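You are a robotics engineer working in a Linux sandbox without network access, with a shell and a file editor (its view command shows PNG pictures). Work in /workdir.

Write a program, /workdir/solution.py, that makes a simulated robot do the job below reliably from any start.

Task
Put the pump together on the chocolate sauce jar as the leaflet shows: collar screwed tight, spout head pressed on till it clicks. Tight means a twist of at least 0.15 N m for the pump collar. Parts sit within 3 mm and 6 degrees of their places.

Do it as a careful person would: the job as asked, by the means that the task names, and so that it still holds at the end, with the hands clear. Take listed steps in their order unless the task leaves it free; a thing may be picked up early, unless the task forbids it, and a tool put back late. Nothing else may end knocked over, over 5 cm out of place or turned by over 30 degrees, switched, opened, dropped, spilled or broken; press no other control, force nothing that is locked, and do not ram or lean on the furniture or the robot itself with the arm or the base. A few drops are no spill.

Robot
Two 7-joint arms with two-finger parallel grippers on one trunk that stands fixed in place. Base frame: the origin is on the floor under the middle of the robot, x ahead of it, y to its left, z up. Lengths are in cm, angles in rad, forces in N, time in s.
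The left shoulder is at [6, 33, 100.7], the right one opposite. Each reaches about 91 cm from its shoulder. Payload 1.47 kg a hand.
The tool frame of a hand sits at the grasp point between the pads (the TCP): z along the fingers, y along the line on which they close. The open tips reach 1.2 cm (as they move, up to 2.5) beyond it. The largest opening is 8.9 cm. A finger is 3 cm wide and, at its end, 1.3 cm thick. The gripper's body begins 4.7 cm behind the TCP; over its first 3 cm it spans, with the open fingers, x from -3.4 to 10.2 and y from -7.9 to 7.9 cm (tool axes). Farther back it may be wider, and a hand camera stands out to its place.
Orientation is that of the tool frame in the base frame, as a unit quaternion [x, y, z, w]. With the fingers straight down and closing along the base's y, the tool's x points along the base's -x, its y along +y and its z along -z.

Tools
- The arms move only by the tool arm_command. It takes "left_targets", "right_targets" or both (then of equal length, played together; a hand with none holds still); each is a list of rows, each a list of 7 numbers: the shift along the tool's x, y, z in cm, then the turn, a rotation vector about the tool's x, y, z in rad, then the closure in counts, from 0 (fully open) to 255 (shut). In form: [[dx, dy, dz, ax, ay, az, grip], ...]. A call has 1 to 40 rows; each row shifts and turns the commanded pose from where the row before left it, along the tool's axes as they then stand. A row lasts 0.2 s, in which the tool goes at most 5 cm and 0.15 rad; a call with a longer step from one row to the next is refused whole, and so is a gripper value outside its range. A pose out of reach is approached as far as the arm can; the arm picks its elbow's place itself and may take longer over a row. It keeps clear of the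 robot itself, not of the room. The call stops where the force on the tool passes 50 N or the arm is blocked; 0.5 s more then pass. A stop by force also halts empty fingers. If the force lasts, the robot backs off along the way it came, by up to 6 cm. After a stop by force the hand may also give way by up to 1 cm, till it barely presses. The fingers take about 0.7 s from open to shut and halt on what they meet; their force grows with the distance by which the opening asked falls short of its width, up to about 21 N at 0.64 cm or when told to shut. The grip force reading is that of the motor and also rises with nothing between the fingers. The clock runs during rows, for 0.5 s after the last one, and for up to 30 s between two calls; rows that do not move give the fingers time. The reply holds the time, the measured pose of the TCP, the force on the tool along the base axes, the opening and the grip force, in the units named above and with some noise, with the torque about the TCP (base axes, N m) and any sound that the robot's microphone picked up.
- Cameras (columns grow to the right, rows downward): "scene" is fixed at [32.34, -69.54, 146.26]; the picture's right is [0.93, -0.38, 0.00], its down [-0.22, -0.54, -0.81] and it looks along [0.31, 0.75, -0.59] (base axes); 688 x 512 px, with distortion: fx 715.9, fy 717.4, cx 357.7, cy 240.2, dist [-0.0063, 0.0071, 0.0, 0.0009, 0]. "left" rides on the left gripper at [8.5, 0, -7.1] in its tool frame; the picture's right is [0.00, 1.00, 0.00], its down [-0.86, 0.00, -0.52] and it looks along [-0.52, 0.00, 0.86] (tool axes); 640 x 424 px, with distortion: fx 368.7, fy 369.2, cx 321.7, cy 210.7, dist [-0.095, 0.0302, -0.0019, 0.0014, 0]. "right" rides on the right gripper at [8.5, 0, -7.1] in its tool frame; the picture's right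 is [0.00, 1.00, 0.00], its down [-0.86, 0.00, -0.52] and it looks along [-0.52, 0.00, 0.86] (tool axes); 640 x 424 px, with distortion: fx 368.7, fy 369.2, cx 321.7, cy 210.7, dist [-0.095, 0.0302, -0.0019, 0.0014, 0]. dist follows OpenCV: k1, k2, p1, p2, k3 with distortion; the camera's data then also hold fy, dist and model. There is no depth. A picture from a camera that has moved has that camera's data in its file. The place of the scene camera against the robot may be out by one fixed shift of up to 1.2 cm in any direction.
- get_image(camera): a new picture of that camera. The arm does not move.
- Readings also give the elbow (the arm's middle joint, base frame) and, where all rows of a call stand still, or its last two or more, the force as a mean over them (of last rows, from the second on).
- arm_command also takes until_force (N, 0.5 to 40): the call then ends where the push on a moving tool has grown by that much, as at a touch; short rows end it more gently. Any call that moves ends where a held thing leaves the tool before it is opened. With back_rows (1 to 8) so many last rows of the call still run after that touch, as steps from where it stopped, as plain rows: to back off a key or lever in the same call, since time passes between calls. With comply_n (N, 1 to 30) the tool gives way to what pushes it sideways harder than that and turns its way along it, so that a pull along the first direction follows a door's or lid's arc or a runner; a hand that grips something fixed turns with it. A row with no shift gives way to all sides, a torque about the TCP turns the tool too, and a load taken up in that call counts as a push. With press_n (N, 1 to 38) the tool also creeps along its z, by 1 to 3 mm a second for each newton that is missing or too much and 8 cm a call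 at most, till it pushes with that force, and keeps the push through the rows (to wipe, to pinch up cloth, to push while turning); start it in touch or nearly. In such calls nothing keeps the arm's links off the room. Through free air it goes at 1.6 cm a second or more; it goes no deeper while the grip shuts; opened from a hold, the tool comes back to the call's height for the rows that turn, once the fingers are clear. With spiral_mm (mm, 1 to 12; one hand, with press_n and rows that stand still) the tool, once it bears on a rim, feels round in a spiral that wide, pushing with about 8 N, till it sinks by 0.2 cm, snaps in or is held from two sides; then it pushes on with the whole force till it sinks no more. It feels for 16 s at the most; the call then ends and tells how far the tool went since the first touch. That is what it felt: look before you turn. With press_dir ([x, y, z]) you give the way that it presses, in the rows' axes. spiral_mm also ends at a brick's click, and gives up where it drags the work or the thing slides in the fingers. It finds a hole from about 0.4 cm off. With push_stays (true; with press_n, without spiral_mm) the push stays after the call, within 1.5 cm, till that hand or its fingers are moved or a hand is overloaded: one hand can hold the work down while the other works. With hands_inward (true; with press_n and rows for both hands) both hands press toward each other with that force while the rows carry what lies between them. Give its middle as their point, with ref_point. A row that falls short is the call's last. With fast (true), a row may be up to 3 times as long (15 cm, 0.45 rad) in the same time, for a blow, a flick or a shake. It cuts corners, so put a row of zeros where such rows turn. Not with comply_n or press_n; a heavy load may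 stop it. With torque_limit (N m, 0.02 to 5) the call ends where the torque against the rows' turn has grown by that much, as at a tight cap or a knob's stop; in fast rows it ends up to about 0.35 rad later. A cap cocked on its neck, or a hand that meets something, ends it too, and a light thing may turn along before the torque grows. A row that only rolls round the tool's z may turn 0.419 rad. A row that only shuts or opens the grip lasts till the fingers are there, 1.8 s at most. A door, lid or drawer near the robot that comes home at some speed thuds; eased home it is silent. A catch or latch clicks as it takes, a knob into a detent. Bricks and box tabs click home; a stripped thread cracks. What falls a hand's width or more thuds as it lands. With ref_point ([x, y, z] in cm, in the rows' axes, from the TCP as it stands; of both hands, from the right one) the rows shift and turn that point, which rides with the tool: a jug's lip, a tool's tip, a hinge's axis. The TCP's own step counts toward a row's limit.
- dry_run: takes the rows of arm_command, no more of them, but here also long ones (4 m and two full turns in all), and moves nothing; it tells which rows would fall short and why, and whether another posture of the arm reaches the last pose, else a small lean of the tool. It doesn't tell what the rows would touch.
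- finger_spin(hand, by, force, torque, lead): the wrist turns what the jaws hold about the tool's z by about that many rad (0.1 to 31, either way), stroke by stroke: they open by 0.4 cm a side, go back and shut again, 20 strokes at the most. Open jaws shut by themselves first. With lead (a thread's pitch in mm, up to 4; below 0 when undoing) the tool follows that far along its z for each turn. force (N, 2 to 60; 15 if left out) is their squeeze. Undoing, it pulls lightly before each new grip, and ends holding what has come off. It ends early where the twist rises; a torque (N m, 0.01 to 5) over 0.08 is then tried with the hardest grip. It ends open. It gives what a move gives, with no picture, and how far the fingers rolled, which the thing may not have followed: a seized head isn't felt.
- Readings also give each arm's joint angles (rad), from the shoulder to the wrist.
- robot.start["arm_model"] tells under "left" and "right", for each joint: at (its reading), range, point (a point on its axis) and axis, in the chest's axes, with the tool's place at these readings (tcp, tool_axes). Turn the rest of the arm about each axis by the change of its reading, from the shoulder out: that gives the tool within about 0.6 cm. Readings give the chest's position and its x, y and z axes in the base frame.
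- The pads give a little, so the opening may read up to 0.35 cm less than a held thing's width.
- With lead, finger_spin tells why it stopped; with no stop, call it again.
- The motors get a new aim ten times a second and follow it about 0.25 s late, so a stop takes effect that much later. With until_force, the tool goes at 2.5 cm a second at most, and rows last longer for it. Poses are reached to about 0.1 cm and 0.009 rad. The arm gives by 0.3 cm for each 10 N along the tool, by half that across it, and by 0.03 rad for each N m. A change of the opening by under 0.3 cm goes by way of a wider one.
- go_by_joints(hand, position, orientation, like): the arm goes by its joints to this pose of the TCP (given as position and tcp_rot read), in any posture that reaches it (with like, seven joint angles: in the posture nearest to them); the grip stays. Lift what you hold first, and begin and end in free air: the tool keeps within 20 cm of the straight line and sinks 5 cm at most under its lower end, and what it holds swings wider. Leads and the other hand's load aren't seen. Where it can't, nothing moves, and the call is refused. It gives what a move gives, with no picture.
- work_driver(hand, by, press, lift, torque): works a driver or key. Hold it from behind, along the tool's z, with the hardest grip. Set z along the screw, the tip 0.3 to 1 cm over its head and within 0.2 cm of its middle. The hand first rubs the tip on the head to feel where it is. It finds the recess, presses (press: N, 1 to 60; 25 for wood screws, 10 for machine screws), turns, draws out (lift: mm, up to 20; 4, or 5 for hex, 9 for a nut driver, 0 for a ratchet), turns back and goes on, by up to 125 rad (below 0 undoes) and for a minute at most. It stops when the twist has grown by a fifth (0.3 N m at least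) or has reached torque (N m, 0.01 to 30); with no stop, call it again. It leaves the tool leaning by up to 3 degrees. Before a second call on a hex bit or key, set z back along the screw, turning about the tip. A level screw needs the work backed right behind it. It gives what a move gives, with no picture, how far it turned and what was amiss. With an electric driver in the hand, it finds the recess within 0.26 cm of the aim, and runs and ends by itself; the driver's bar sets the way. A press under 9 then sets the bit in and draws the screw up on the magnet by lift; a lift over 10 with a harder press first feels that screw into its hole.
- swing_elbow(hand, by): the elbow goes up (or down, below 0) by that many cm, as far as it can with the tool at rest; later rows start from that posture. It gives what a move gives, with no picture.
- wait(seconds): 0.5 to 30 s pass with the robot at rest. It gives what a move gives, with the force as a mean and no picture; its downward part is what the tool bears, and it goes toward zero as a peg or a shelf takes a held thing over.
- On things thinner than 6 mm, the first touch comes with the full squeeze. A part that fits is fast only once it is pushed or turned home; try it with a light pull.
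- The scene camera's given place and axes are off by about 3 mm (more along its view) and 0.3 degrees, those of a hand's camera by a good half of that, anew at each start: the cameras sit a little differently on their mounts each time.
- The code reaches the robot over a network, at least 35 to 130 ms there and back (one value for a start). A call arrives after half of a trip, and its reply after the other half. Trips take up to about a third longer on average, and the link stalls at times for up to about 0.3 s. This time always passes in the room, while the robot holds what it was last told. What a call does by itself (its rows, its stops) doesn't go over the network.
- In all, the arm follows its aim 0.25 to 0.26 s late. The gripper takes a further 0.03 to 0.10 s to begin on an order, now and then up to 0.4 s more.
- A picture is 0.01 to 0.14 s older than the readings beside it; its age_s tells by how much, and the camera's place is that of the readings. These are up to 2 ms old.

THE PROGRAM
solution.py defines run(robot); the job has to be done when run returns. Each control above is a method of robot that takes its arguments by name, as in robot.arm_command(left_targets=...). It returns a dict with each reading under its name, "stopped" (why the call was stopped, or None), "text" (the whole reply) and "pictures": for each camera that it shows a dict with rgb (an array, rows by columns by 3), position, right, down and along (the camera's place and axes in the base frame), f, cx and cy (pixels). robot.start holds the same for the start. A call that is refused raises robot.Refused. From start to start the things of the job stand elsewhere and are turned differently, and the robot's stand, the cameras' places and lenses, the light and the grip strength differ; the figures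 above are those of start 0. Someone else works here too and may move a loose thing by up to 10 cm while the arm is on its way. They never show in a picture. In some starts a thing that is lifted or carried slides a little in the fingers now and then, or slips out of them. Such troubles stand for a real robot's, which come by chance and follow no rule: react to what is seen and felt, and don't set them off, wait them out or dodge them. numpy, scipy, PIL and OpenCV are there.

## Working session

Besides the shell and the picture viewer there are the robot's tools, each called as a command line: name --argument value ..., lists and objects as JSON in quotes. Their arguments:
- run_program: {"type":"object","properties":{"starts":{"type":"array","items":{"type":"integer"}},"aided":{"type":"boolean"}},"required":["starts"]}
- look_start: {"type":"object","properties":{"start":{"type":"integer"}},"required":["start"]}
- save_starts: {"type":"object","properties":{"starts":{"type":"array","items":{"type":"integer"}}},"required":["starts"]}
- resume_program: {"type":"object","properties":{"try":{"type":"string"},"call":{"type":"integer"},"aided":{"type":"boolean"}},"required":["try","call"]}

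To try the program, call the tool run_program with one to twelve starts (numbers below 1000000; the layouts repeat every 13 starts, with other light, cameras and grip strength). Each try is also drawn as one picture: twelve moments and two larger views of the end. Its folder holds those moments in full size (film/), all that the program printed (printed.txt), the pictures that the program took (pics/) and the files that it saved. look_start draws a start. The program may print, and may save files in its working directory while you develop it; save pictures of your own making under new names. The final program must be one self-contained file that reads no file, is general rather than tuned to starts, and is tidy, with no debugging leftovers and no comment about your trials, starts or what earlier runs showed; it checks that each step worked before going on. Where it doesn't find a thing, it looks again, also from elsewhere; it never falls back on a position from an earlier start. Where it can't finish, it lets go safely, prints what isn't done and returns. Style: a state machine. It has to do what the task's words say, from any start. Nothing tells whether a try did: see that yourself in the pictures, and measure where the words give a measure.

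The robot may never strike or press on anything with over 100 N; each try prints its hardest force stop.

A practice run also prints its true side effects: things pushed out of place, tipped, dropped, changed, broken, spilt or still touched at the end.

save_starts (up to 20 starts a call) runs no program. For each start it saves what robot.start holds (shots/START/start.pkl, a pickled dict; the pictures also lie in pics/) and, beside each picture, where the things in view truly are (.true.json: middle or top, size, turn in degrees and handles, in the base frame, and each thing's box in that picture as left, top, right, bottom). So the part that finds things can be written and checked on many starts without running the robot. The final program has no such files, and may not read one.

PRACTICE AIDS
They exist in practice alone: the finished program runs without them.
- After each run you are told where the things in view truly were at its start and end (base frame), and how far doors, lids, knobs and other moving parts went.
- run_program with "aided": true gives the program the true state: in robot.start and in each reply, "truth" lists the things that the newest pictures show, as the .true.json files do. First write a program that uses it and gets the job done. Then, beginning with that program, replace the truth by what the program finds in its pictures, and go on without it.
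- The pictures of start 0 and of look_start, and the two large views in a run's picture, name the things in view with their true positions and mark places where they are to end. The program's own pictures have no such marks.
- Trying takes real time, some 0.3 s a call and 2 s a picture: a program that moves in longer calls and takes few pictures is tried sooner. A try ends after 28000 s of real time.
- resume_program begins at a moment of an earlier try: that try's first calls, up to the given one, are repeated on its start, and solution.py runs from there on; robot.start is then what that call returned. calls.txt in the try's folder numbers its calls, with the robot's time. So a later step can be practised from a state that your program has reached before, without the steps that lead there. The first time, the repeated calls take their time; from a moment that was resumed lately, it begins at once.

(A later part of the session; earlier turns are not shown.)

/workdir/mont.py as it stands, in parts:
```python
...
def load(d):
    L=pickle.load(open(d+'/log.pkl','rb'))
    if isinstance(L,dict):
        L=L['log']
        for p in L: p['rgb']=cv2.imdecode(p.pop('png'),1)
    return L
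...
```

```bash
cd /workdir; cat > ends.py <<'E'
import sys,glob,pickle,numpy as np
for d in sorted(glob.glob('/workdir/runs/%s_start*'%sys.argv[1])):
    L=pickle.load(open(d+'/log.pkl','rb'))['log']; T=L[-1]['truth']; J=T['chocolate sauce jar']; H=T['spout head']; J0=[l['truth']['chocolate sauce jar'] for l in L if 'chocolate sauce jar' in l['truth']][0]
    print(d.split('start')[1],'jar %.0f %.1fcm head-jar %.0f'%(J['yaw']+90,np.linalg.norm(np.subtract(J['centre'],J0['centre'])),H['yaw']-J['yaw']),end=' | ')
E
python3 ends.py 033; echo; awk '/STATE SCREW/,/STATE CHECK/' runs/033_start31/trace.txt | tail -22 | cut -c1-230
```

```text
23 jar -8 0.2cm head-jar 0 | 26 jar -10 0.1cm head-jar 0 | 27 jar -10 0.1cm head-jar 0 | 28 jar -5 0.4cm head-jar -1 | 29 jar -3 0.5cm head-jar -1 | 30 jar -7 0.6cm head-jar 0 | 31 jar -15 0.0cm head-jar 0 | 32 jar -9 0.5cm head-jar 0 | 33 jar -4 0.1cm head-jar 1 | 34 jar -5 0.2cm head-jar 0 | 35 jar -8 0.1cm head-jar -1 | 36 jar -3 0.2cm head-jar 1 | 
  #338 pic 32 right screw
  > see_jar True [69.33 -4.38 74.78] ERR [-0.07 -0.08  0.03] tilt 0/0 yaw 180/166 cpu 0.2
  #339 t=508.6 arm_c r 2  [69.45 -4.24 90.43] az 69.4 tilt 43.7 F [0.1, -0.2, -0.8] M [0.01, 0.0, 0.0] w 6.68 0.0
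  #340 t=509.6 arm_c r 2  [69.29 -4.4  90.55] az 69.7 tilt 44.1 F [0.9, -0.4, -0.1] M [0.0, 0.0, 0.01] w 6.68 0.0
  #341 t=511.3 arm_c r 1  [69.33 -4.41 90.6 ] az 69.7 tilt 44.0 F [-0.2, -2.6, 0.1] M [0.04, -0.01, -0.02] w 4.7 25.1
  #342 t=512.8 arm_c r 5 {'press_n': 14} [69.34 -4.41 90.59] az 69.7 tilt 44.4 F [-5.4, -5.2, 14.3] M [-0.1, 0.25, 0.01] w 4.7 24.7
  #343 t=521.4 arm_c r 40 {'torque_limit': 0.22, 'press_n': 14} [69.33 -4.23 90.52] az 2.1 tilt 45.0 F [-4.1, -1.3, 14.8] M [-0.02, -0.06, 0.02] w 4.7 24.7
  #344 t=522.8 arm_c r 1  [69.32 -4.23 90.51] az 2.1 tilt 45.0 F [0.1, 0.1, 0.0] M [0.0, -0.03, 0.0] w 6.64 0.1
  #345 t=525.5 arm_c r 11  [69.26 -4.46 90.88] az 69.2 tilt 43.4 F [0.3, 0.5, 0.2] M [0.01, -0.02, -0.04] w 6.64 0.1
  #346 t=526.5 arm_c r 2  [69.35 -4.46 90.64] az 69.1 tilt 44.1 F [0.1, -0.1, -1.4] M [-0.04, 0.01, -0.01] w 6.64 0.0
  #347 t=527.9 arm_c r 1  [69.37 -4.47 90.68] az 69.6 tilt 44.1 F [-0.6, 0.6, -0.6] M [-0.06, -0.01, 0.02] w 4.65 25.2
  #348 t=529.5 arm_c r 5 {'press_n': 14} [69.38 -4.47 90.67] az 69.6 tilt 44.4 F [-6.6, -5.0, 15.4] M [-0.06, 0.23, 0.01] w 4.65 24.3
  #349 t=535.2 arm_c r 40 {'torque_limit': 0.22, 'press_n': 14} [69.38 -4.22 90.61] az 33.4 tilt 44.8 F [-1.2, -0.1, 0.1] M [-0.03, 0.08, -0.16] w 4.65 24.9 stopped in row 22 (right hand): the torque grew by the amount asked
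  #350 t=536.2 arm_c r 1  [69.39 -4.22 90.62] az 33.4 tilt 44.8 F [-0.2, 0.6, -0.3] M [0.03, 0.0, 0.02] w 6.67 0.1
  #351 t=538.1 arm_c r 7  [69.46 -4.42 92.19] az 69.6 tilt 44.1 F [0.1, -0.9, 0.3] M [0.02, -0.04, -0.02] w 6.67 0.1
  #352 t=539.1 arm_c r 2  [69.21 -4.31 90.62] az 69.5 tilt 44.0 F [0.8, 0.2, -0.4] M [-0.01, 0.01, 0.0] w 6.67 0.0
  #353 t=540.7 arm_c r 1  [69.34 -4.42 90.68] az 69.4 tilt 44.1 F [2.6, -1.6, 1.3] M [-0.01, -0.22, 0.03] w 4.7 25.3
  #354 t=542.3 arm_c r 5 {'press_n': 14} [69.35 -4.42 90.68] az 69.3 tilt 44.3 F [-4.6, -5.3, 13.8] M [-0.05, 0.01, -0.06] w 4.7 24.9
  #355 t=545.0 arm_c r 18 {'torque_limit': 0.22, 'press_n': 14} [69.32 -4.31 90.62] az 65.9 tilt 44.3 F [0.8, -0.9, -0.3] M [0.09, 0.07, -0.14] w 4.69 24.1 stopped in row 7 (right hand): the torque grew by the amount asked
  #356 t=546.0 arm_c r 1  [69.32 -4.31 90.61] az 65.9 tilt 44.3 F [1.0, 0.2, -0.8] M [0.02, 0.02, 0.01] w 6.74 0.1
  #357 t=547.3 arm_c r 4  [69.45 -4.3  97.59] az 65.9 tilt 44.3 F [-0.2, -0.6, -0.1] M [0.0, 0.02, -0.02] w 6.74 0.1
STATE CHECK collar call 357
```

```bash
cd /workdir && grep "STATE\|  >\|!!\|INHAND" runs/033_start26/trace.txt | grep -v "see_jar\|see_label\|see_loose spout\|go_by" | awk '/STATE PICK collar/,/STATE SCREW/' | cut -c1-150 | head -60; grep "STATE\|  >\|!!" runs/033_start35/trace.txt | awk '/STATE SCREW/,/STATE PICK spout/' | tail -12 | cut -c1-150
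```

```text
STATE PICK collar call 212
  > grasps 17 cpu 6.1
  >   r c0.0 FIT t45 h3.3 d0.0 w4.8 o2.2 az0 lean45 side0
  > see_loose collar True [ 73.6  -24.57  74.81] ERR [0.   0.03 0.06] tilt 0/0 yaw 0/-106 cpu 0.6
STATE CARRY collar call 233
STATE BACK_OFF collar call 234
STATE CHECK collar call 237
  > see_on_pump collar None  cpu 0.4
STATE SURVEY collar call 247
  > see_loose collar True [ 62.83 -16.68  77.71] ERR [-0.07  0.12  0.06] tilt 180/180 yaw 180/104 cpu 0.5
STATE PICK collar call 258
  > grasps 180 cpu 6.1
  >   r c3.7 put t150 h-0.2 d0.0 w4.8 o2.2 az180 lean30 side-0
  > see_loose collar True [ 62.85 -16.61  77.71] ERR [-0.05  0.19  0.06] tilt 180/180 yaw 180/104 cpu 1.0
STATE CARRY collar call 273
STATE PUT_DOWN collar call 273
STATE SURVEY collar call 277
  > see_loose collar True [ 61.5  -17.57  77.2 ] ERR [0.01 0.12 0.  ] tilt 90/90 yaw -123/60 cpu 0.4
STATE PICK collar call 287
  > grasps 8 cpu 1.4
  >   r c0.2 FIT t45 h3.3 d1.4 w4.8 o2.2 az237 lean45 side0
  > see_loose collar True [ 61.39 -17.56  77.2 ] ERR [-0.09  0.12  0.  ] tilt 90/90 yaw -123/60 cpu 0.9
STATE CARRY collar call 295
STATE ALIGN collar call 296
  #297 pic 34 right align INHAND ('collar', array([-0.15,  0.03,  2.38]), 180)
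  #306 pic 35 left align INHAND ('collar', array([-0.21,  0.01,  2.38]), 180)
  #307 pic 36 right align INHAND ('collar', array([-0.21,  0.01,  2.38]), 180)
  > see_in_hand change [0.07 0.05 0.11] ERR [0.02 0.03 0.17] tilt 0/180 yaw 32/137 cpu 0.2
  > see_rod_tip [ 0.16 -0.03 20.29] cpu 0.2
STATE INSERT collar call 307
  > lower True 16.49 (21.099999999999998, 17.0, 16.4) cpu 0.0
  > lower False 15.56 (15.5, 13.9, 12.55) cpu 0.1
STATE CARRY collar call 330
STATE ALIGN collar call 331
  #332 pic 37 right align INHAND ('collar', array([-0.4 ,  0.03,  2.4 ]), 178)
  #335 pic 38 left align INHAND ('collar', array([-0.59,  0.01,  2.34]), 176)
  #336 pic 39 right align INHAND ('collar', array([-0.59,  0.01,  2.34]), 176)
  > see_in_hand change [-0.16 -0.07 -0.2 ] ERR [0.08 0.1  0.2 ] tilt 1/176 yaw 32/137 cpu 0.2
  > see_rod_tip [ 0.09  0.1  20.27] cpu 0.3
STATE INSERT collar call 336
  > lower True 16.51 (21.099999999999998, 17.0, 16.4) cpu 0.0
  > lower False 15.53 (15.5, 13.9, 12.55) cpu 0.1
STATE CARRY collar call 356
STATE ALIGN collar call 357
  #358 pic 40 right align INHAND ('collar', array([-0.63,  0.05,  2.43]), 177)
  #361 pic 41 left align INHAND ('collar', array([-0.58,  0.05,  2.45]), 177)
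  #362 pic 42 right align INHAND ('collar', array([-0.58,  0.05,  2.45]), 177)
  > see_in_hand change [ 0.  0. -0.] ERR [0.   0.1  0.27] tilt 0/177 yaw 31/137 cpu 0.2
  > see_rod_tip [ 0.1   0.06 20.33] cpu 0.2
STATE INSERT collar call 362
  > lower True 16.29 (21.099999999999998, 17.0, 16.4) cpu 0.0
  > lower False 15.51 (15.5, 13.9, 12.55) cpu 0.1
STATE PUT_DOWN collar call 384
STATE SURVEY collar call 401
  > see_loose collar True [ 60.3  -18.98  77.71] ERR [-0.    0.02  0.06] tilt 180/180 yaw 180/105 cpu 0.5
STATE PICK collar call 411
  > grasps 190 cpu 6.3
  >   r c3.7 put t150 h-0.2 d0.0 w4.8 o2.2 az210 lean30 side-0
  > see_loose collar True [ 60.28 -18.91  77.71] ERR [-0.02  0.09  0.06] tilt 180/180 yaw 180/105 cpu 1.0
STATE CARRY collar call 425
  > see_loose collar False   cpu 0.0
  > see_loose spout head True [ 70.77 -21.47  74.78] ERR [-0.05  0.02  0.03] tilt 0/0 yaw 85/85 cpu 4.3
  > see_jar True [69.54 -4.03 74.78] ERR [-0.06  0.07  0.03] tilt 0/0 yaw 172/172 cpu 0.7
  > see_label True 171.8 ERR [-0.06  0.07  0.03] tilt 0/0 yaw 172/172 cpu 0.0
  > see_loose collar False   cpu 0.1
  > see_jar True [69.54 -4.03 74.78] ERR [-0.06  0.07  0.03] tilt 0/0 yaw 172/172 cpu 1.0
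  > see_label True 171.7 ERR [-0.06  0.07  0.03] tilt 0/0 yaw 172/172 cpu 0.0
  > see_loose collar False   cpu 0.1
STATE CHECK collar call 405
  > see_jar True [69.57 -4.03 74.78] ERR [-0.03  0.07  0.03] tilt 0/0 yaw 172/172 cpu 0.2
  > see_on_pump collar proud -0.02 ERR [-0.01  0.05 -0.04] tilt 0/0 yaw 0/-36 cpu 0.2
STATE PICK spout head call 414
```

```bash
cd /workdir && ls && wc -l src/*.py && cat build.sh && ls runs | tail -15
```

```text
__pycache__
build.sh
cam.py
crop.py
dev.py
ends.py
exp_drop.py
ih.py
inject.py
kin.py
kin2.py
lib0.py
lib1.py
lib2.py
mm.py
mock.py
mont.py
p2.py
pics
proto.py
runs
shape.py
shots
slides.py
solution.py
src
src_027
src_033
src_old
start0
t1.py
t10.py
t11.py
t12.py
t2.py
t3.py
t4.py
t5.py
t6.py
t7.py
t8.py
t9.py
t_ik.py
tab.py
truth_eyes.py
v
vt.py
  111 src/a_geometry.py
  389 src/b_plan.py
  130 src/c_parts.py
  231 src/d2_search.py
  170 src/d3_choice.py
  289 src/d_vision.py
  459 src/e_job.py
 1779 total
cd /workdir
F="src/a_geometry.py src/b_plan.py src/c_parts.py src/d_vision.py src/d2_search.py src/d3_choice.py src/e_job.py"
if [ "$1" = final ]; then cat $F > solution.py; else cat $F dev.py $1 > solution.py; fi
python3 -m py_compile solution.py; python3 -m pyflakes solution.py 2>/dev/null | head
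032_start6
032_start7
032_start8
033_start23
033_start26
033_start27
033_start28
033_start29
033_start30
033_start31
033_start32
033_start33
033_start34
033_start35
033_start36
```

```bash
cd /workdir && cat src/a_geometry.py src/b_plan.py
```

```text
import enum
import itertools
from collections import Counter
from contextlib import suppress
from dataclasses import dataclass, field, replace
from functools import partial

import cv2
import numpy as np
from scipy.optimize import least_squares
from scipy.spatial.transform import Rotation

# ---------------------------------------------------------------------------
# Geometry. Lengths are in cm, in the robot's base frame unless stated.
# ---------------------------------------------------------------------------

UP = np.array([0.0, 0.0, 1.0])
HANDS = ("left", "right")


def unit(v):
    return v / np.linalg.norm(v, axis=-1, keepdims=True)


def rotation(vector):
    return Rotation.from_rotvec(vector).as_matrix()


def rotation_vector(matrix):
    return Rotation.from_matrix(matrix).as_rotvec()


def yaw(degrees):
    return rotation(UP * np.radians(degrees))


def heading(v):
    return np.degrees(np.arctan2(v[1], v[0]))


def wrap(degrees):
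    return (degrees + 180.0) % 360.0 - 180.0


def tool_axes(azimuth, tilt):
    """Fingers leaning out from straight down by tilt towards azimuth, closing level.

    The hand camera is on top for a positive tilt and underneath for a negative one.
    """
    return yaw(azimuth) @ rotation([0.0, -np.radians(tilt), 0.0]) @ np.diag([1.0, -1.0, -1.0])


class Pose:
    """A place p and axes R (as columns)."""

    def __init__(self, p, R=None):
        self.p = np.array(p, float)
        self.R = np.eye(3) if R is None else np.array(R, float)

    def __matmul__(self, other):
        return Pose(self.p + self.R @ other.p, self.R @ other.R)

    @property
    def axis(self):
        return self.R[:, 2]

    @property
    def azimuth(self):
        """For a tool that closes level, the heading to which its fingers lean."""
        return heading(self.R[:, 1]) + 90

    def inverse(self):
        return Pose(-self.R.T @ self.p, self.R.T)

    def apply(self, points):
        return np.asarray(points) @ self.R.T + self.p

    def shifted(self, shift):
        return Pose(self.p + shift, self.R)

    def raised(self, height):
        return self.shifted(UP * height)

    def lifted(self, height):
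        """For a tool: moved upwards within the plane of its pads."""
        return self.shifted(unit(UP - self.R[:, 1] * self.R[2, 1]) * height)

    def turned(self, R, about):
        return Pose(about + R @ (self.p - about), R @ self.R)

    def is_near(self, other, distance, degrees):
        return (np.linalg.norm(self.p - other.p) < distance
                and np.linalg.norm(rotation_vector(self.R.T @ other.R)) < np.radians(degrees))

    def towards(self, goal, share):
        return Pose(self.p + (goal.p - self.p) * share, self.R @ rotation(rotation_vector(self.R.T @ goal.R) * share))

    def steps_to(self, goal, step, turn):
        """Even steps to goal, of at most step cm and turn rad each."""
        angle = np.linalg.norm(rotation_vector(self.R.T @ goal.R))
        count = int(np.ceil(max(np.linalg.norm(goal.p - self.p) / step, angle / turn, 1e-6)))
        return [self.towards(goal, k / count) for k in range(1, count + 1)]


def along_path(start, poses, step=3.0, turn=0.14):
    steps = [start]
    for pose in poses:
        steps += steps[-1].steps_to(pose, step, turn)
    return steps[1:]


# ---------------------------------------------------------------------------
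# Kinematics and clearance
# ---------------------------------------------------------------------------

FULL_OPENING = 8.89
EASY_POSTURE = np.array([-0.6, 1.05, 1.35, 1.8, -1.6, 0.75, 0.9])
POSTURE_SPREAD = np.array([0.5, 0.3, 0.5, 0.4, 1.6, 0.8, 1.8])
LONGEST_SWING = np.array([0.3, 0.3, 0.3, 0.3, 0.4, 0.3, 0.6])


def tip_reach(opening):
    """How far the finger tips reach beyond the TCP."""
    return float(np.interp(opening, [0.0, 2.2, 4.4, 6.7, 8.9], [2.5, 2.5, 2.35, 1.9, 1.2]))


def hand_spheres(opening):
    """The gripper as spheres (x, y, z, radius) in the tool frame."""
    tip, half = tip_reach(opening), opening / 2
    spheres = [(9.3, 0, -8, 2.4), (6, 0, -11, 1.2), (0, 0, -16, 4.6), (0, 0, -20, 4.2), (0, 0, -24, 4.6)]
    spheres += [(x, 0, -6.1, 1.6) for x in (-0.6, 2.0)]
    for s in (-1, 1):
        spheres += [(x, s * (half + 0.65), tip - z, 0.65)
                    for x in (-0.85, 0.0, 0.85) for z in (0.7, 1.8, 2.9, 4.0)]
        spheres += [(x, s * (half + 0.3), tip - 0.3, 0.3) for x in (-1.25, 1.25)]
        spheres += [(x, s * (half + 1.5), tip - 5.3, 1.3) for x in (-0.4, 0.4)]
        spheres += [(0, s * 7.2, -5.3, 1.0), (0, s * 7.3, -6.8, 1.1), (0, s * 5.8, -7.8, 1.1)]
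        spheres += [(x, s * y, -6.1, 1.6) for x in (-0.6, 2.0) for y in (1.8, 3.6)]
        spheres += [(0.3, s * 1.8, z, 3.5) for z in (-9.5, -12.5)]
        spheres += [(-4.5, s * 0.8, z, 1.6) for z in (-8.8, -10.6)]
    return np.array(spheres, float)


def hand_boxes(opening):
    """The gripper as a camera sees it: boxes (by half sizes) drawn out from one point to another."""
    tip, half = tip_reach(opening), opening / 2
    boxes = [([0.7, 0, -6.5], [0, 0, -13], [3.0, 5.5, 1.6])]
    for s in (-1, 1):
        boxes += [([0, s * (half + 0.4), tip - 0.5], [0, s * (half + 0.4), tip - 3.8], [1.5, 0.4, 0.5]),
                  ([0, s * (half + 1.0), tip - 1.5], [0, s * (half + 1.2), tip - 4.0], [1.1, 0.5, 0.5]),
                  ([0, s * (half + 1.4), tip - 5.0], [0, s * (half + 1.4), tip - 5.5], [1.7, 1.1, 1.0]),
                  ([0, s * (half + 1.6), tip - 5.5], [0, s * 5.0, -6.0], [1.3, 1.2, 1.0])]
    return [tuple(np.array(part, float) for part in box) for box in boxes]


def stacked(poses):
    return np.array([pose.p for pose in poses]), np.array([pose.R for pose in poses])


def placed(spheres, p, R):
    """Spheres of a moving frame, for many poses (p, R) of that frame."""
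    centres = np.einsum("nij,mj->nmi", R, spheres[:, :3]) + p[:, None]
    return np.concatenate([centres, np.broadcast_to(spheres[:, 3:], (*centres.shape[:2], 1))], 2)


class Obstacles:
    """The board as a floor, the far side of the table as a wall, and cylinders."""

    def __init__(self, floor, wall, cylinders):
        self.floor, self.wall = floor, wall
        self.cylinders = cylinders

    def gap_to_things(self, spheres):
        centres, gap = spheres[..., :3], self.wall - spheres[..., 0]
        for foot, top, radius in self.cylinders:
            length = np.linalg.norm(top - foot)
            offset = centres - (foot + top) / 2
            height = offset @ ((top - foot) / length)
            out = np.sqrt(np.maximum((offset ** 2).sum(-1) - height ** 2, 0.0)) - radius
            over = np.abs(height) - length / 2
            gap = np.minimum(gap, np.hypot(np.maximum(out, 0), np.maximum(over, 0))
                             + np.minimum(np.maximum(out, over), 0))
        return (gap - spheres[..., 3]).min(-1)

    def gap_to_floor(self, spheres):
        return (spheres[..., 2] - spheres[..., 3]).min(-1) - self.floor

    def gap(self, spheres):
        return np.minimum(self.gap_to_things(spheres), self.gap_to_floor(spheres))


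class Kinematics:
    """One arm's model. Joint angles q come in batches, one posture to a row."""

    def __init__(self, start, hand):
        model, chest = start["arm_model"][hand], np.array(start["chest position"])
        self.side = 1 if hand == "left" else -1
        self.at = np.array(model["at"])
        self.low, self.high = np.array(model["range"]).T
        self.points = np.array(model["point"]) + chest
        self.axes = unit(np.array(model["axis"]))
        self.cross = np.array([np.cross(np.eye(3), axis) for axis in self.axes])
        self.tool = Pose(np.array(model["tcp"]) + chest, np.array(model["tool_axes"]).T)
        self.shoulder = self.points[0]
        spread = np.random.default_rng(0).normal(size=(48, 7)) * POSTURE_SPREAD
        spread[:6] = 0
        spread[:6, 6] = np.tile([0.0, -2.0, -3.4], 2)
        spread[3:6, 4:6] = 1.6, -1.6
        self.seeds = np.clip(EASY_POSTURE + spread, self.low, self.high)

    def forward(self, q):
        """The TCP's place and axes, and a point on each joint's axis with that axis."""
        R, shift = np.tile(np.eye(3), (len(q), 1, 1)), np.zeros((len(q), 3))
        points, axes = np.empty((2, len(q), 7, 3))
        angle = (q - self.at)[..., None, None]
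        for i, K in enumerate(self.cross):
            points[:, i], axes[:, i] = R @ self.points[i] + shift, R @ self.axes[i]
            R = R @ (np.eye(3) + np.sin(angle[:, i]) * K + (1 - np.cos(angle[:, i])) * (K @ K))
            shift = points[:, i] - R @ self.points[i]
        return R @ self.tool.p + shift, R @ self.tool.R, points, axes

    @staticmethod
    def jacobian(p, points, axes):
        return np.concatenate([np.cross(axes, p[:, None] - points) / 30, axes], 2).transpose(0, 2, 1)

    def solve(self, pose, q, rounds):
        """Least-motion steps from q to the pose, as the arm makes them; also who got there."""
        for _ in range(rounds + 1):
            p, R, points, axes = self.forward(q)
            error = np.c_[(pose.p - p) / 30, rotation_vector(pose.R @ R.transpose(0, 2, 1))]
            J = self.jacobian(p, points, axes)
            JT = J.transpose(0, 2, 1)
            step = (JT @ np.linalg.solve(J @ JT + 5e-4 * np.eye(6), error[..., None]))[..., 0]
            step *= np.minimum(1, 0.4 / (np.abs(step).max(1, keepdims=True) + 1e-9))
            q = np.clip(q + step, self.low, self.high)
        return q, np.abs(error).max(1) < 3e-3

    def solve_place(self, places, q):
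        """The postures nearest to q that put the TCP at these places, however it is turned."""
        for _ in range(12):
            p, _, points, axes = self.forward(q)
            J = self.jacobian(p, points, axes)[:, :3]
            JT = J.transpose(0, 2, 1)
            step = (JT @ np.linalg.solve(J @ JT + 0.02 * np.eye(3), (places - p)[..., None] / 30))[..., 0]
            q = np.clip(q + step, self.low + 0.05, self.high - 0.05)
        return q

    def strain(self, q):
        """0 for an easy posture, more near a joint's end or a singular one, infinite at them."""
        p, _, points, axes = self.forward(q)
        agility = np.linalg.svd(self.jacobian(p, points, axes), compute_uv=False)[:, -1]
        margin = np.minimum(q - self.low, self.high - q).min(1)
        margin = np.minimum(margin, np.minimum(2.95 - q[:, 3], 2.4 - q[:, 5]))
        elbow = points[:, 3] - self.shoulder
        reach = unit(points[:, 5] - self.shoulder)
        outward = unit(np.cross(UP, reach))
        swivel = np.arctan2(self.side * (elbow * outward).sum(1), (elbow * np.cross(reach, outward)).sum(1))
        strain = (np.maximum(0, 1 - agility / 0.22) * 2 + np.maximum(0, 1 - margin / 0.6) * 1.5
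                  + np.maximum(0, np.abs(swivel - 0.8) - 0.4))
        return np.where((agility < 0.045) | (margin < 0.1), np.inf, strain)

    def follow(self, q, poses):
        """The postures along the poses, and the worst strain up to each."""
        postures, strains, worst = [], [], np.zeros(len(q))
        for pose in poses:
            q, there = self.solve(pose, q, 3)
            worst = np.maximum(worst, np.where(there, self.strain(q), np.inf))
            postures.append(q)
            strains.append(worst)
        return np.array(postures), np.array(strains)

    def link_spheres(self, q):
        points = self.forward(q)[2]
        shoulder, elbow, wrist, flange = points[:, 0], points[:, 3], points[:, 5], points[:, 6]
        centres = [shoulder, (shoulder + elbow) / 2, elbow, (2 * elbow + wrist) / 3,
                   (elbow + 2 * wrist) / 3, wrist, flange]
        radii = np.broadcast_to([[8.0], [9.0], [9.5], [9.0], [8.0], [7.5], [4.5]], (len(q), 7, 1))
        return np.concatenate([np.stack(centres, 1), radii], 2)


class Dropped(Exception):
    """What a hand held has left its fingers."""


class Blocked(Exception):
    """A move that should have been free was stopped or refused."""


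@dataclass
class Load:
    part: object
    held: Pose  # the part in the tool frame
    width: float
    way_out: np.ndarray  # the tool's way back off the part, in the tool frame


class Arm:
    """One arm: its readings, its moves, and routes that keep it clear of the table's things."""

    def __init__(self, robot, hand, readings):
        self.robot, self.hand, self.readings = robot, hand, readings
        self.model = Kinematics(robot.start, hand)
        self.side = self.model.side
        self.aim = self.pose
        self.closure = 0
        self.load = None
        self.mount_error = np.zeros(6)
        self.other = None

    def reading(self, name):
        return np.array(self.readings[f"{self.hand}_{name}"], float)

    @property
    def pose(self):
        return Pose(self.reading("position"), Rotation.from_quat(self.reading("tcp_rot")).as_matrix())

    @property
    def q(self):
        return self.reading("joint angles")

    @property
    def opening(self):
        return float(self.reading("width"))

    def grips(self, width):
        return abs(self.opening - width) < 0.45 and self.reading("gripper_force") > 5

    def note(self, reply, aim, may_stop=False):
        """Take in the reply to a move that should have left the tool at aim, and check what became of it."""
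        self.readings.update(reply)
        arrived = aim and not reply["stopped"] and self.pose.is_near(aim, 0.4, 2)
        self.aim = aim if arrived else self.pose
        for arm in (self, self.other):
            if arm.load and (arm.opening < 0.35 or not arm.grips(arm.opening)):
                arm.load = None
                raise Dropped
        if reply["stopped"] and not may_stop:
            raise Blocked(reply["stopped"])

    def move(self, *poses, step=3.0, turn=0.14, still=0, **options):
        """Straight moves through the poses, then still rows. Returns the last reply."""
        steps = [self.aim] + along_path(self.aim, poses, step, turn)
        steps += steps[-1:] * still
        changes = [a.inverse() @ b for a, b in zip(steps, steps[1:])]
        rows = [[*change.p.tolist(), *rotation_vector(change.R).tolist(), self.closure] for change in changes]
        for first in range(0, len(rows), 40):
            try:
                reply = self.robot.arm_command(**{f"{self.hand}_targets": rows[first:first + 40]}, **options)
            except self.robot.Refused as refusal:
                raise Blocked(str(refusal)) from refusal
            self.note(reply, None if "press_n" in options else steps[:first + 41][-1], may_stop=bool(options))
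            if reply["stopped"]:
                break
        return reply

    def reach(self, pose, tolerance=0.4):
        """Move to a pose in free air, and make up for what the arm falls short of it."""
        self.move(pose, still=1)
        self.settle(pose, tolerance)

    def settle(self, pose, tolerance):
        for _ in range(3):
            if self.pose.is_near(pose, tolerance, 0.9):
                break
            self.aim = self.pose
            self.move(pose, still=1)

    def grip(self, opening):
        closure = int(np.clip(round(255 * (1 - opening / FULL_OPENING)), 0, 255))
        if closure != self.closure:
            self.closure = closure
            self.move(still=1)

    def let_go(self, back=4.5):
        """Open the fingers and draw them off the way they came, but not downwards."""
        way = np.maximum(self.pose.R @ self.load.way_out, [-1, -1, 0]) if self.load else UP
        self.load = None
        self.grip(self.opening + 2.0)
        self.reach(self.pose.shifted(way * back))

    def look(self):
        return View(self, self.robot.get_image(camera=self.hand)["pictures"][self.hand])

    def spheres(self, q):
        p, R, _, _ = self.model.forward(q)
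        hand = hand_spheres(self.opening)
        if self.load:
            hand = np.r_[hand, self.load.part.spheres(self.load.held)]
        return np.concatenate([placed(hand, p, R), self.model.link_spheres(q)], 1)

    def gap_to_other(self, spheres):
        other = self.other.spheres(self.other.q[None])[0]
        mine, other = spheres[:, spheres[0, :, 3] > 1.05], other[other[:, 3] > 1.05]
        distance = np.linalg.norm(mine[:, :, None, :3] - other[:, :3], axis=-1)
        return (distance - mine[:, :, None, 3] - other[:, 3]).min((1, 2))

    def strains(self, poses):
        """For each pose, the strain of the easiest posture that reaches it."""
        seeds = self.model.seeds[:10]
        many = Pose(*(np.repeat(a, len(seeds), 0) for a in stacked(poses)))
        q, there = self.model.solve(many, np.tile(seeds, (len(poses), 1)), 22)
        return np.where(there, self.model.strain(q), np.inf).reshape(len(poses), -1).min(1)

    def posture_for(self, poses, obstacles):
        """The best posture in which to begin a run through the poses, and its strain."""
        model = self.model
        q, there = model.solve(poses[-1], np.r_[model.seeds, self.q[None]], 30)
        q = q[there & np.isfinite(model.strain(q))]
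        if not len(q):
            return None, np.inf
        postures, strains = model.follow(q, [poses[-1]] + along_path(poses[-1], poses[-2::-1], 4.0))
        links = model.link_spheres(postures.reshape(-1, 7))
        gap = obstacles.gap(links).reshape(len(postures), -1).min(0)
        gap = np.minimum(gap, self.gap_to_other(self.spheres(postures[-1])))
        cost = (strains[-1] + 0.06 * np.abs(postures[-1] - self.q).sum(1)
                + 0.04 * np.abs(postures[-1] - EASY_POSTURE).sum(1) + np.where(gap < 1.0, np.inf, 0))
        best = cost.argmin()
        return (postures[-1, best], strains[-1, best]) if np.isfinite(cost[best]) else (None, np.inf)

    def column(self, pose, q, obstacles):
        """Poses with postures, up from this one in steps, drawn in where the reach ends."""
        column = [(pose, q)]
        inward = unit((self.model.shoulder - pose.p) * [1, 1, 0])
        least = min(1.0, obstacles.gap_to_things(self.spheres(q[None]))[0] - 0.3)
        while pose.p[2] < obstacles.floor + 34:
            for pull in (0.0, 2.5, 6.0):
                higher = pose.shifted(UP * 4 + inward * pull)
                postures, strains = self.model.follow(q[None], along_path(pose, [higher], 2.0))
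                if (strains[-1, 0] < 2.2 or pull > 5 and np.isfinite(strains[-1, 0])) \
                        and obstacles.gap_to_things(self.spheres(postures[:, 0])).min() > least:
                    break
            else:
                break
            pose, q = higher, postures[-1, 0]
            column.append((pose, q))
        return column

    def is_clear(self, q, obstacles):
        spheres = self.spheres(q)
        return obstacles.gap(spheres).min() > 2.0 and self.gap_to_other(spheres).min() > 2.0

    def swing_is_clear(self, q0, q1, obstacles):
        q = np.linspace(q0, q1, 3 + int(np.abs(q1 - q0).max() / 0.1))
        p = self.model.forward(q)[0]
        return (np.linalg.norm(p - np.linspace(p[0], p[-1], len(p)), axis=1).max() < 10
                and p[:, 2].min() > min(p[0, 2], p[-1, 2]) - 3.5 and self.is_clear(q, obstacles))

    def swings_between(self, q0, q1, obstacles):
        """Postures that lead from q0 to q1 by short straight swings of the joints, or None."""
        ends = self.model.forward(np.array([q0, q1]))[0]
        count = 2 + int(np.abs((q1 - q0) / LONGEST_SWING).max())
        direct = np.linspace(q0, q1, count)
        for chain in (self.model.solve_place(np.linspace(*ends, count), direct), direct):
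            if all(self.swing_is_clear(a, b, obstacles) for a, b in zip(chain, chain[1:])):
                return chain[1:]
        return None

    def swing(self, stops, goal):
        """Swing the joints through the postures to the goal, leaving out those that the robot refuses."""
        p, R, _, _ = self.model.forward(stops)
        for q, pose in zip(stops, [*map(Pose, p[:-1], R[:-1]), goal]):
            with suppress(self.robot.Refused):
                reply = self.robot.go_by_joints(hand=self.hand, position=pose.p.tolist(), like=q.tolist(),
                                                orientation=Rotation.from_matrix(pose.R).as_quat().tolist())
                self.note(reply, pose)
        return self.pose.is_near(goal, 2, 6)

    def travel(self, poses, obstacles):
        """Go up, across and down to the first pose, in a posture that suits all the poses."""
        model = self.model
        q, strain = self.posture_for(poses, obstacles)
        if q is None:
            return False
        outs, ins = self.column(self.aim, self.q, obstacles), self.column(poses[0], q, obstacles)
        by_joints = None
        for height in np.arange(min(self.aim.p[2], poses[0].p[2]), obstacles.floor + 42, 4.0):
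            rise, fall = ([c for c in column if c is column[0] or c[0].p[2] < height + 2]
                          for column in (outs, ins))
            up, down = [p for p, _ in rise[1:]], [p for p, _ in fall[::-1]]
            across = along_path(rise[-1][0], down[:1])
            postures, strains = model.follow(rise[-1][1][None], across + along_path(down[0], down[1:] + poses[1:]))
            if strains[-1, 0] < strain + 0.4 and self.is_clear(postures[:len(across), 0], obstacles):
                self.move(*up, *down, still=1)
                return self.pose.is_near(poses[0], 2, 6)
            if by_joints is None:
                stops = self.swings_between(rise[-1][1], fall[-1][1], obstacles)
                by_joints = None if stops is None else (up, stops, down)
            else:
                break
        if by_joints is None:
            return False
        up, stops, down = by_joints
        if up:
            self.move(*up)
        if not self.swing(stops, down[0]):
            return False
        self.move(*down[1:], still=1)
        return self.pose.is_near(poses[0], 2, 6)
```

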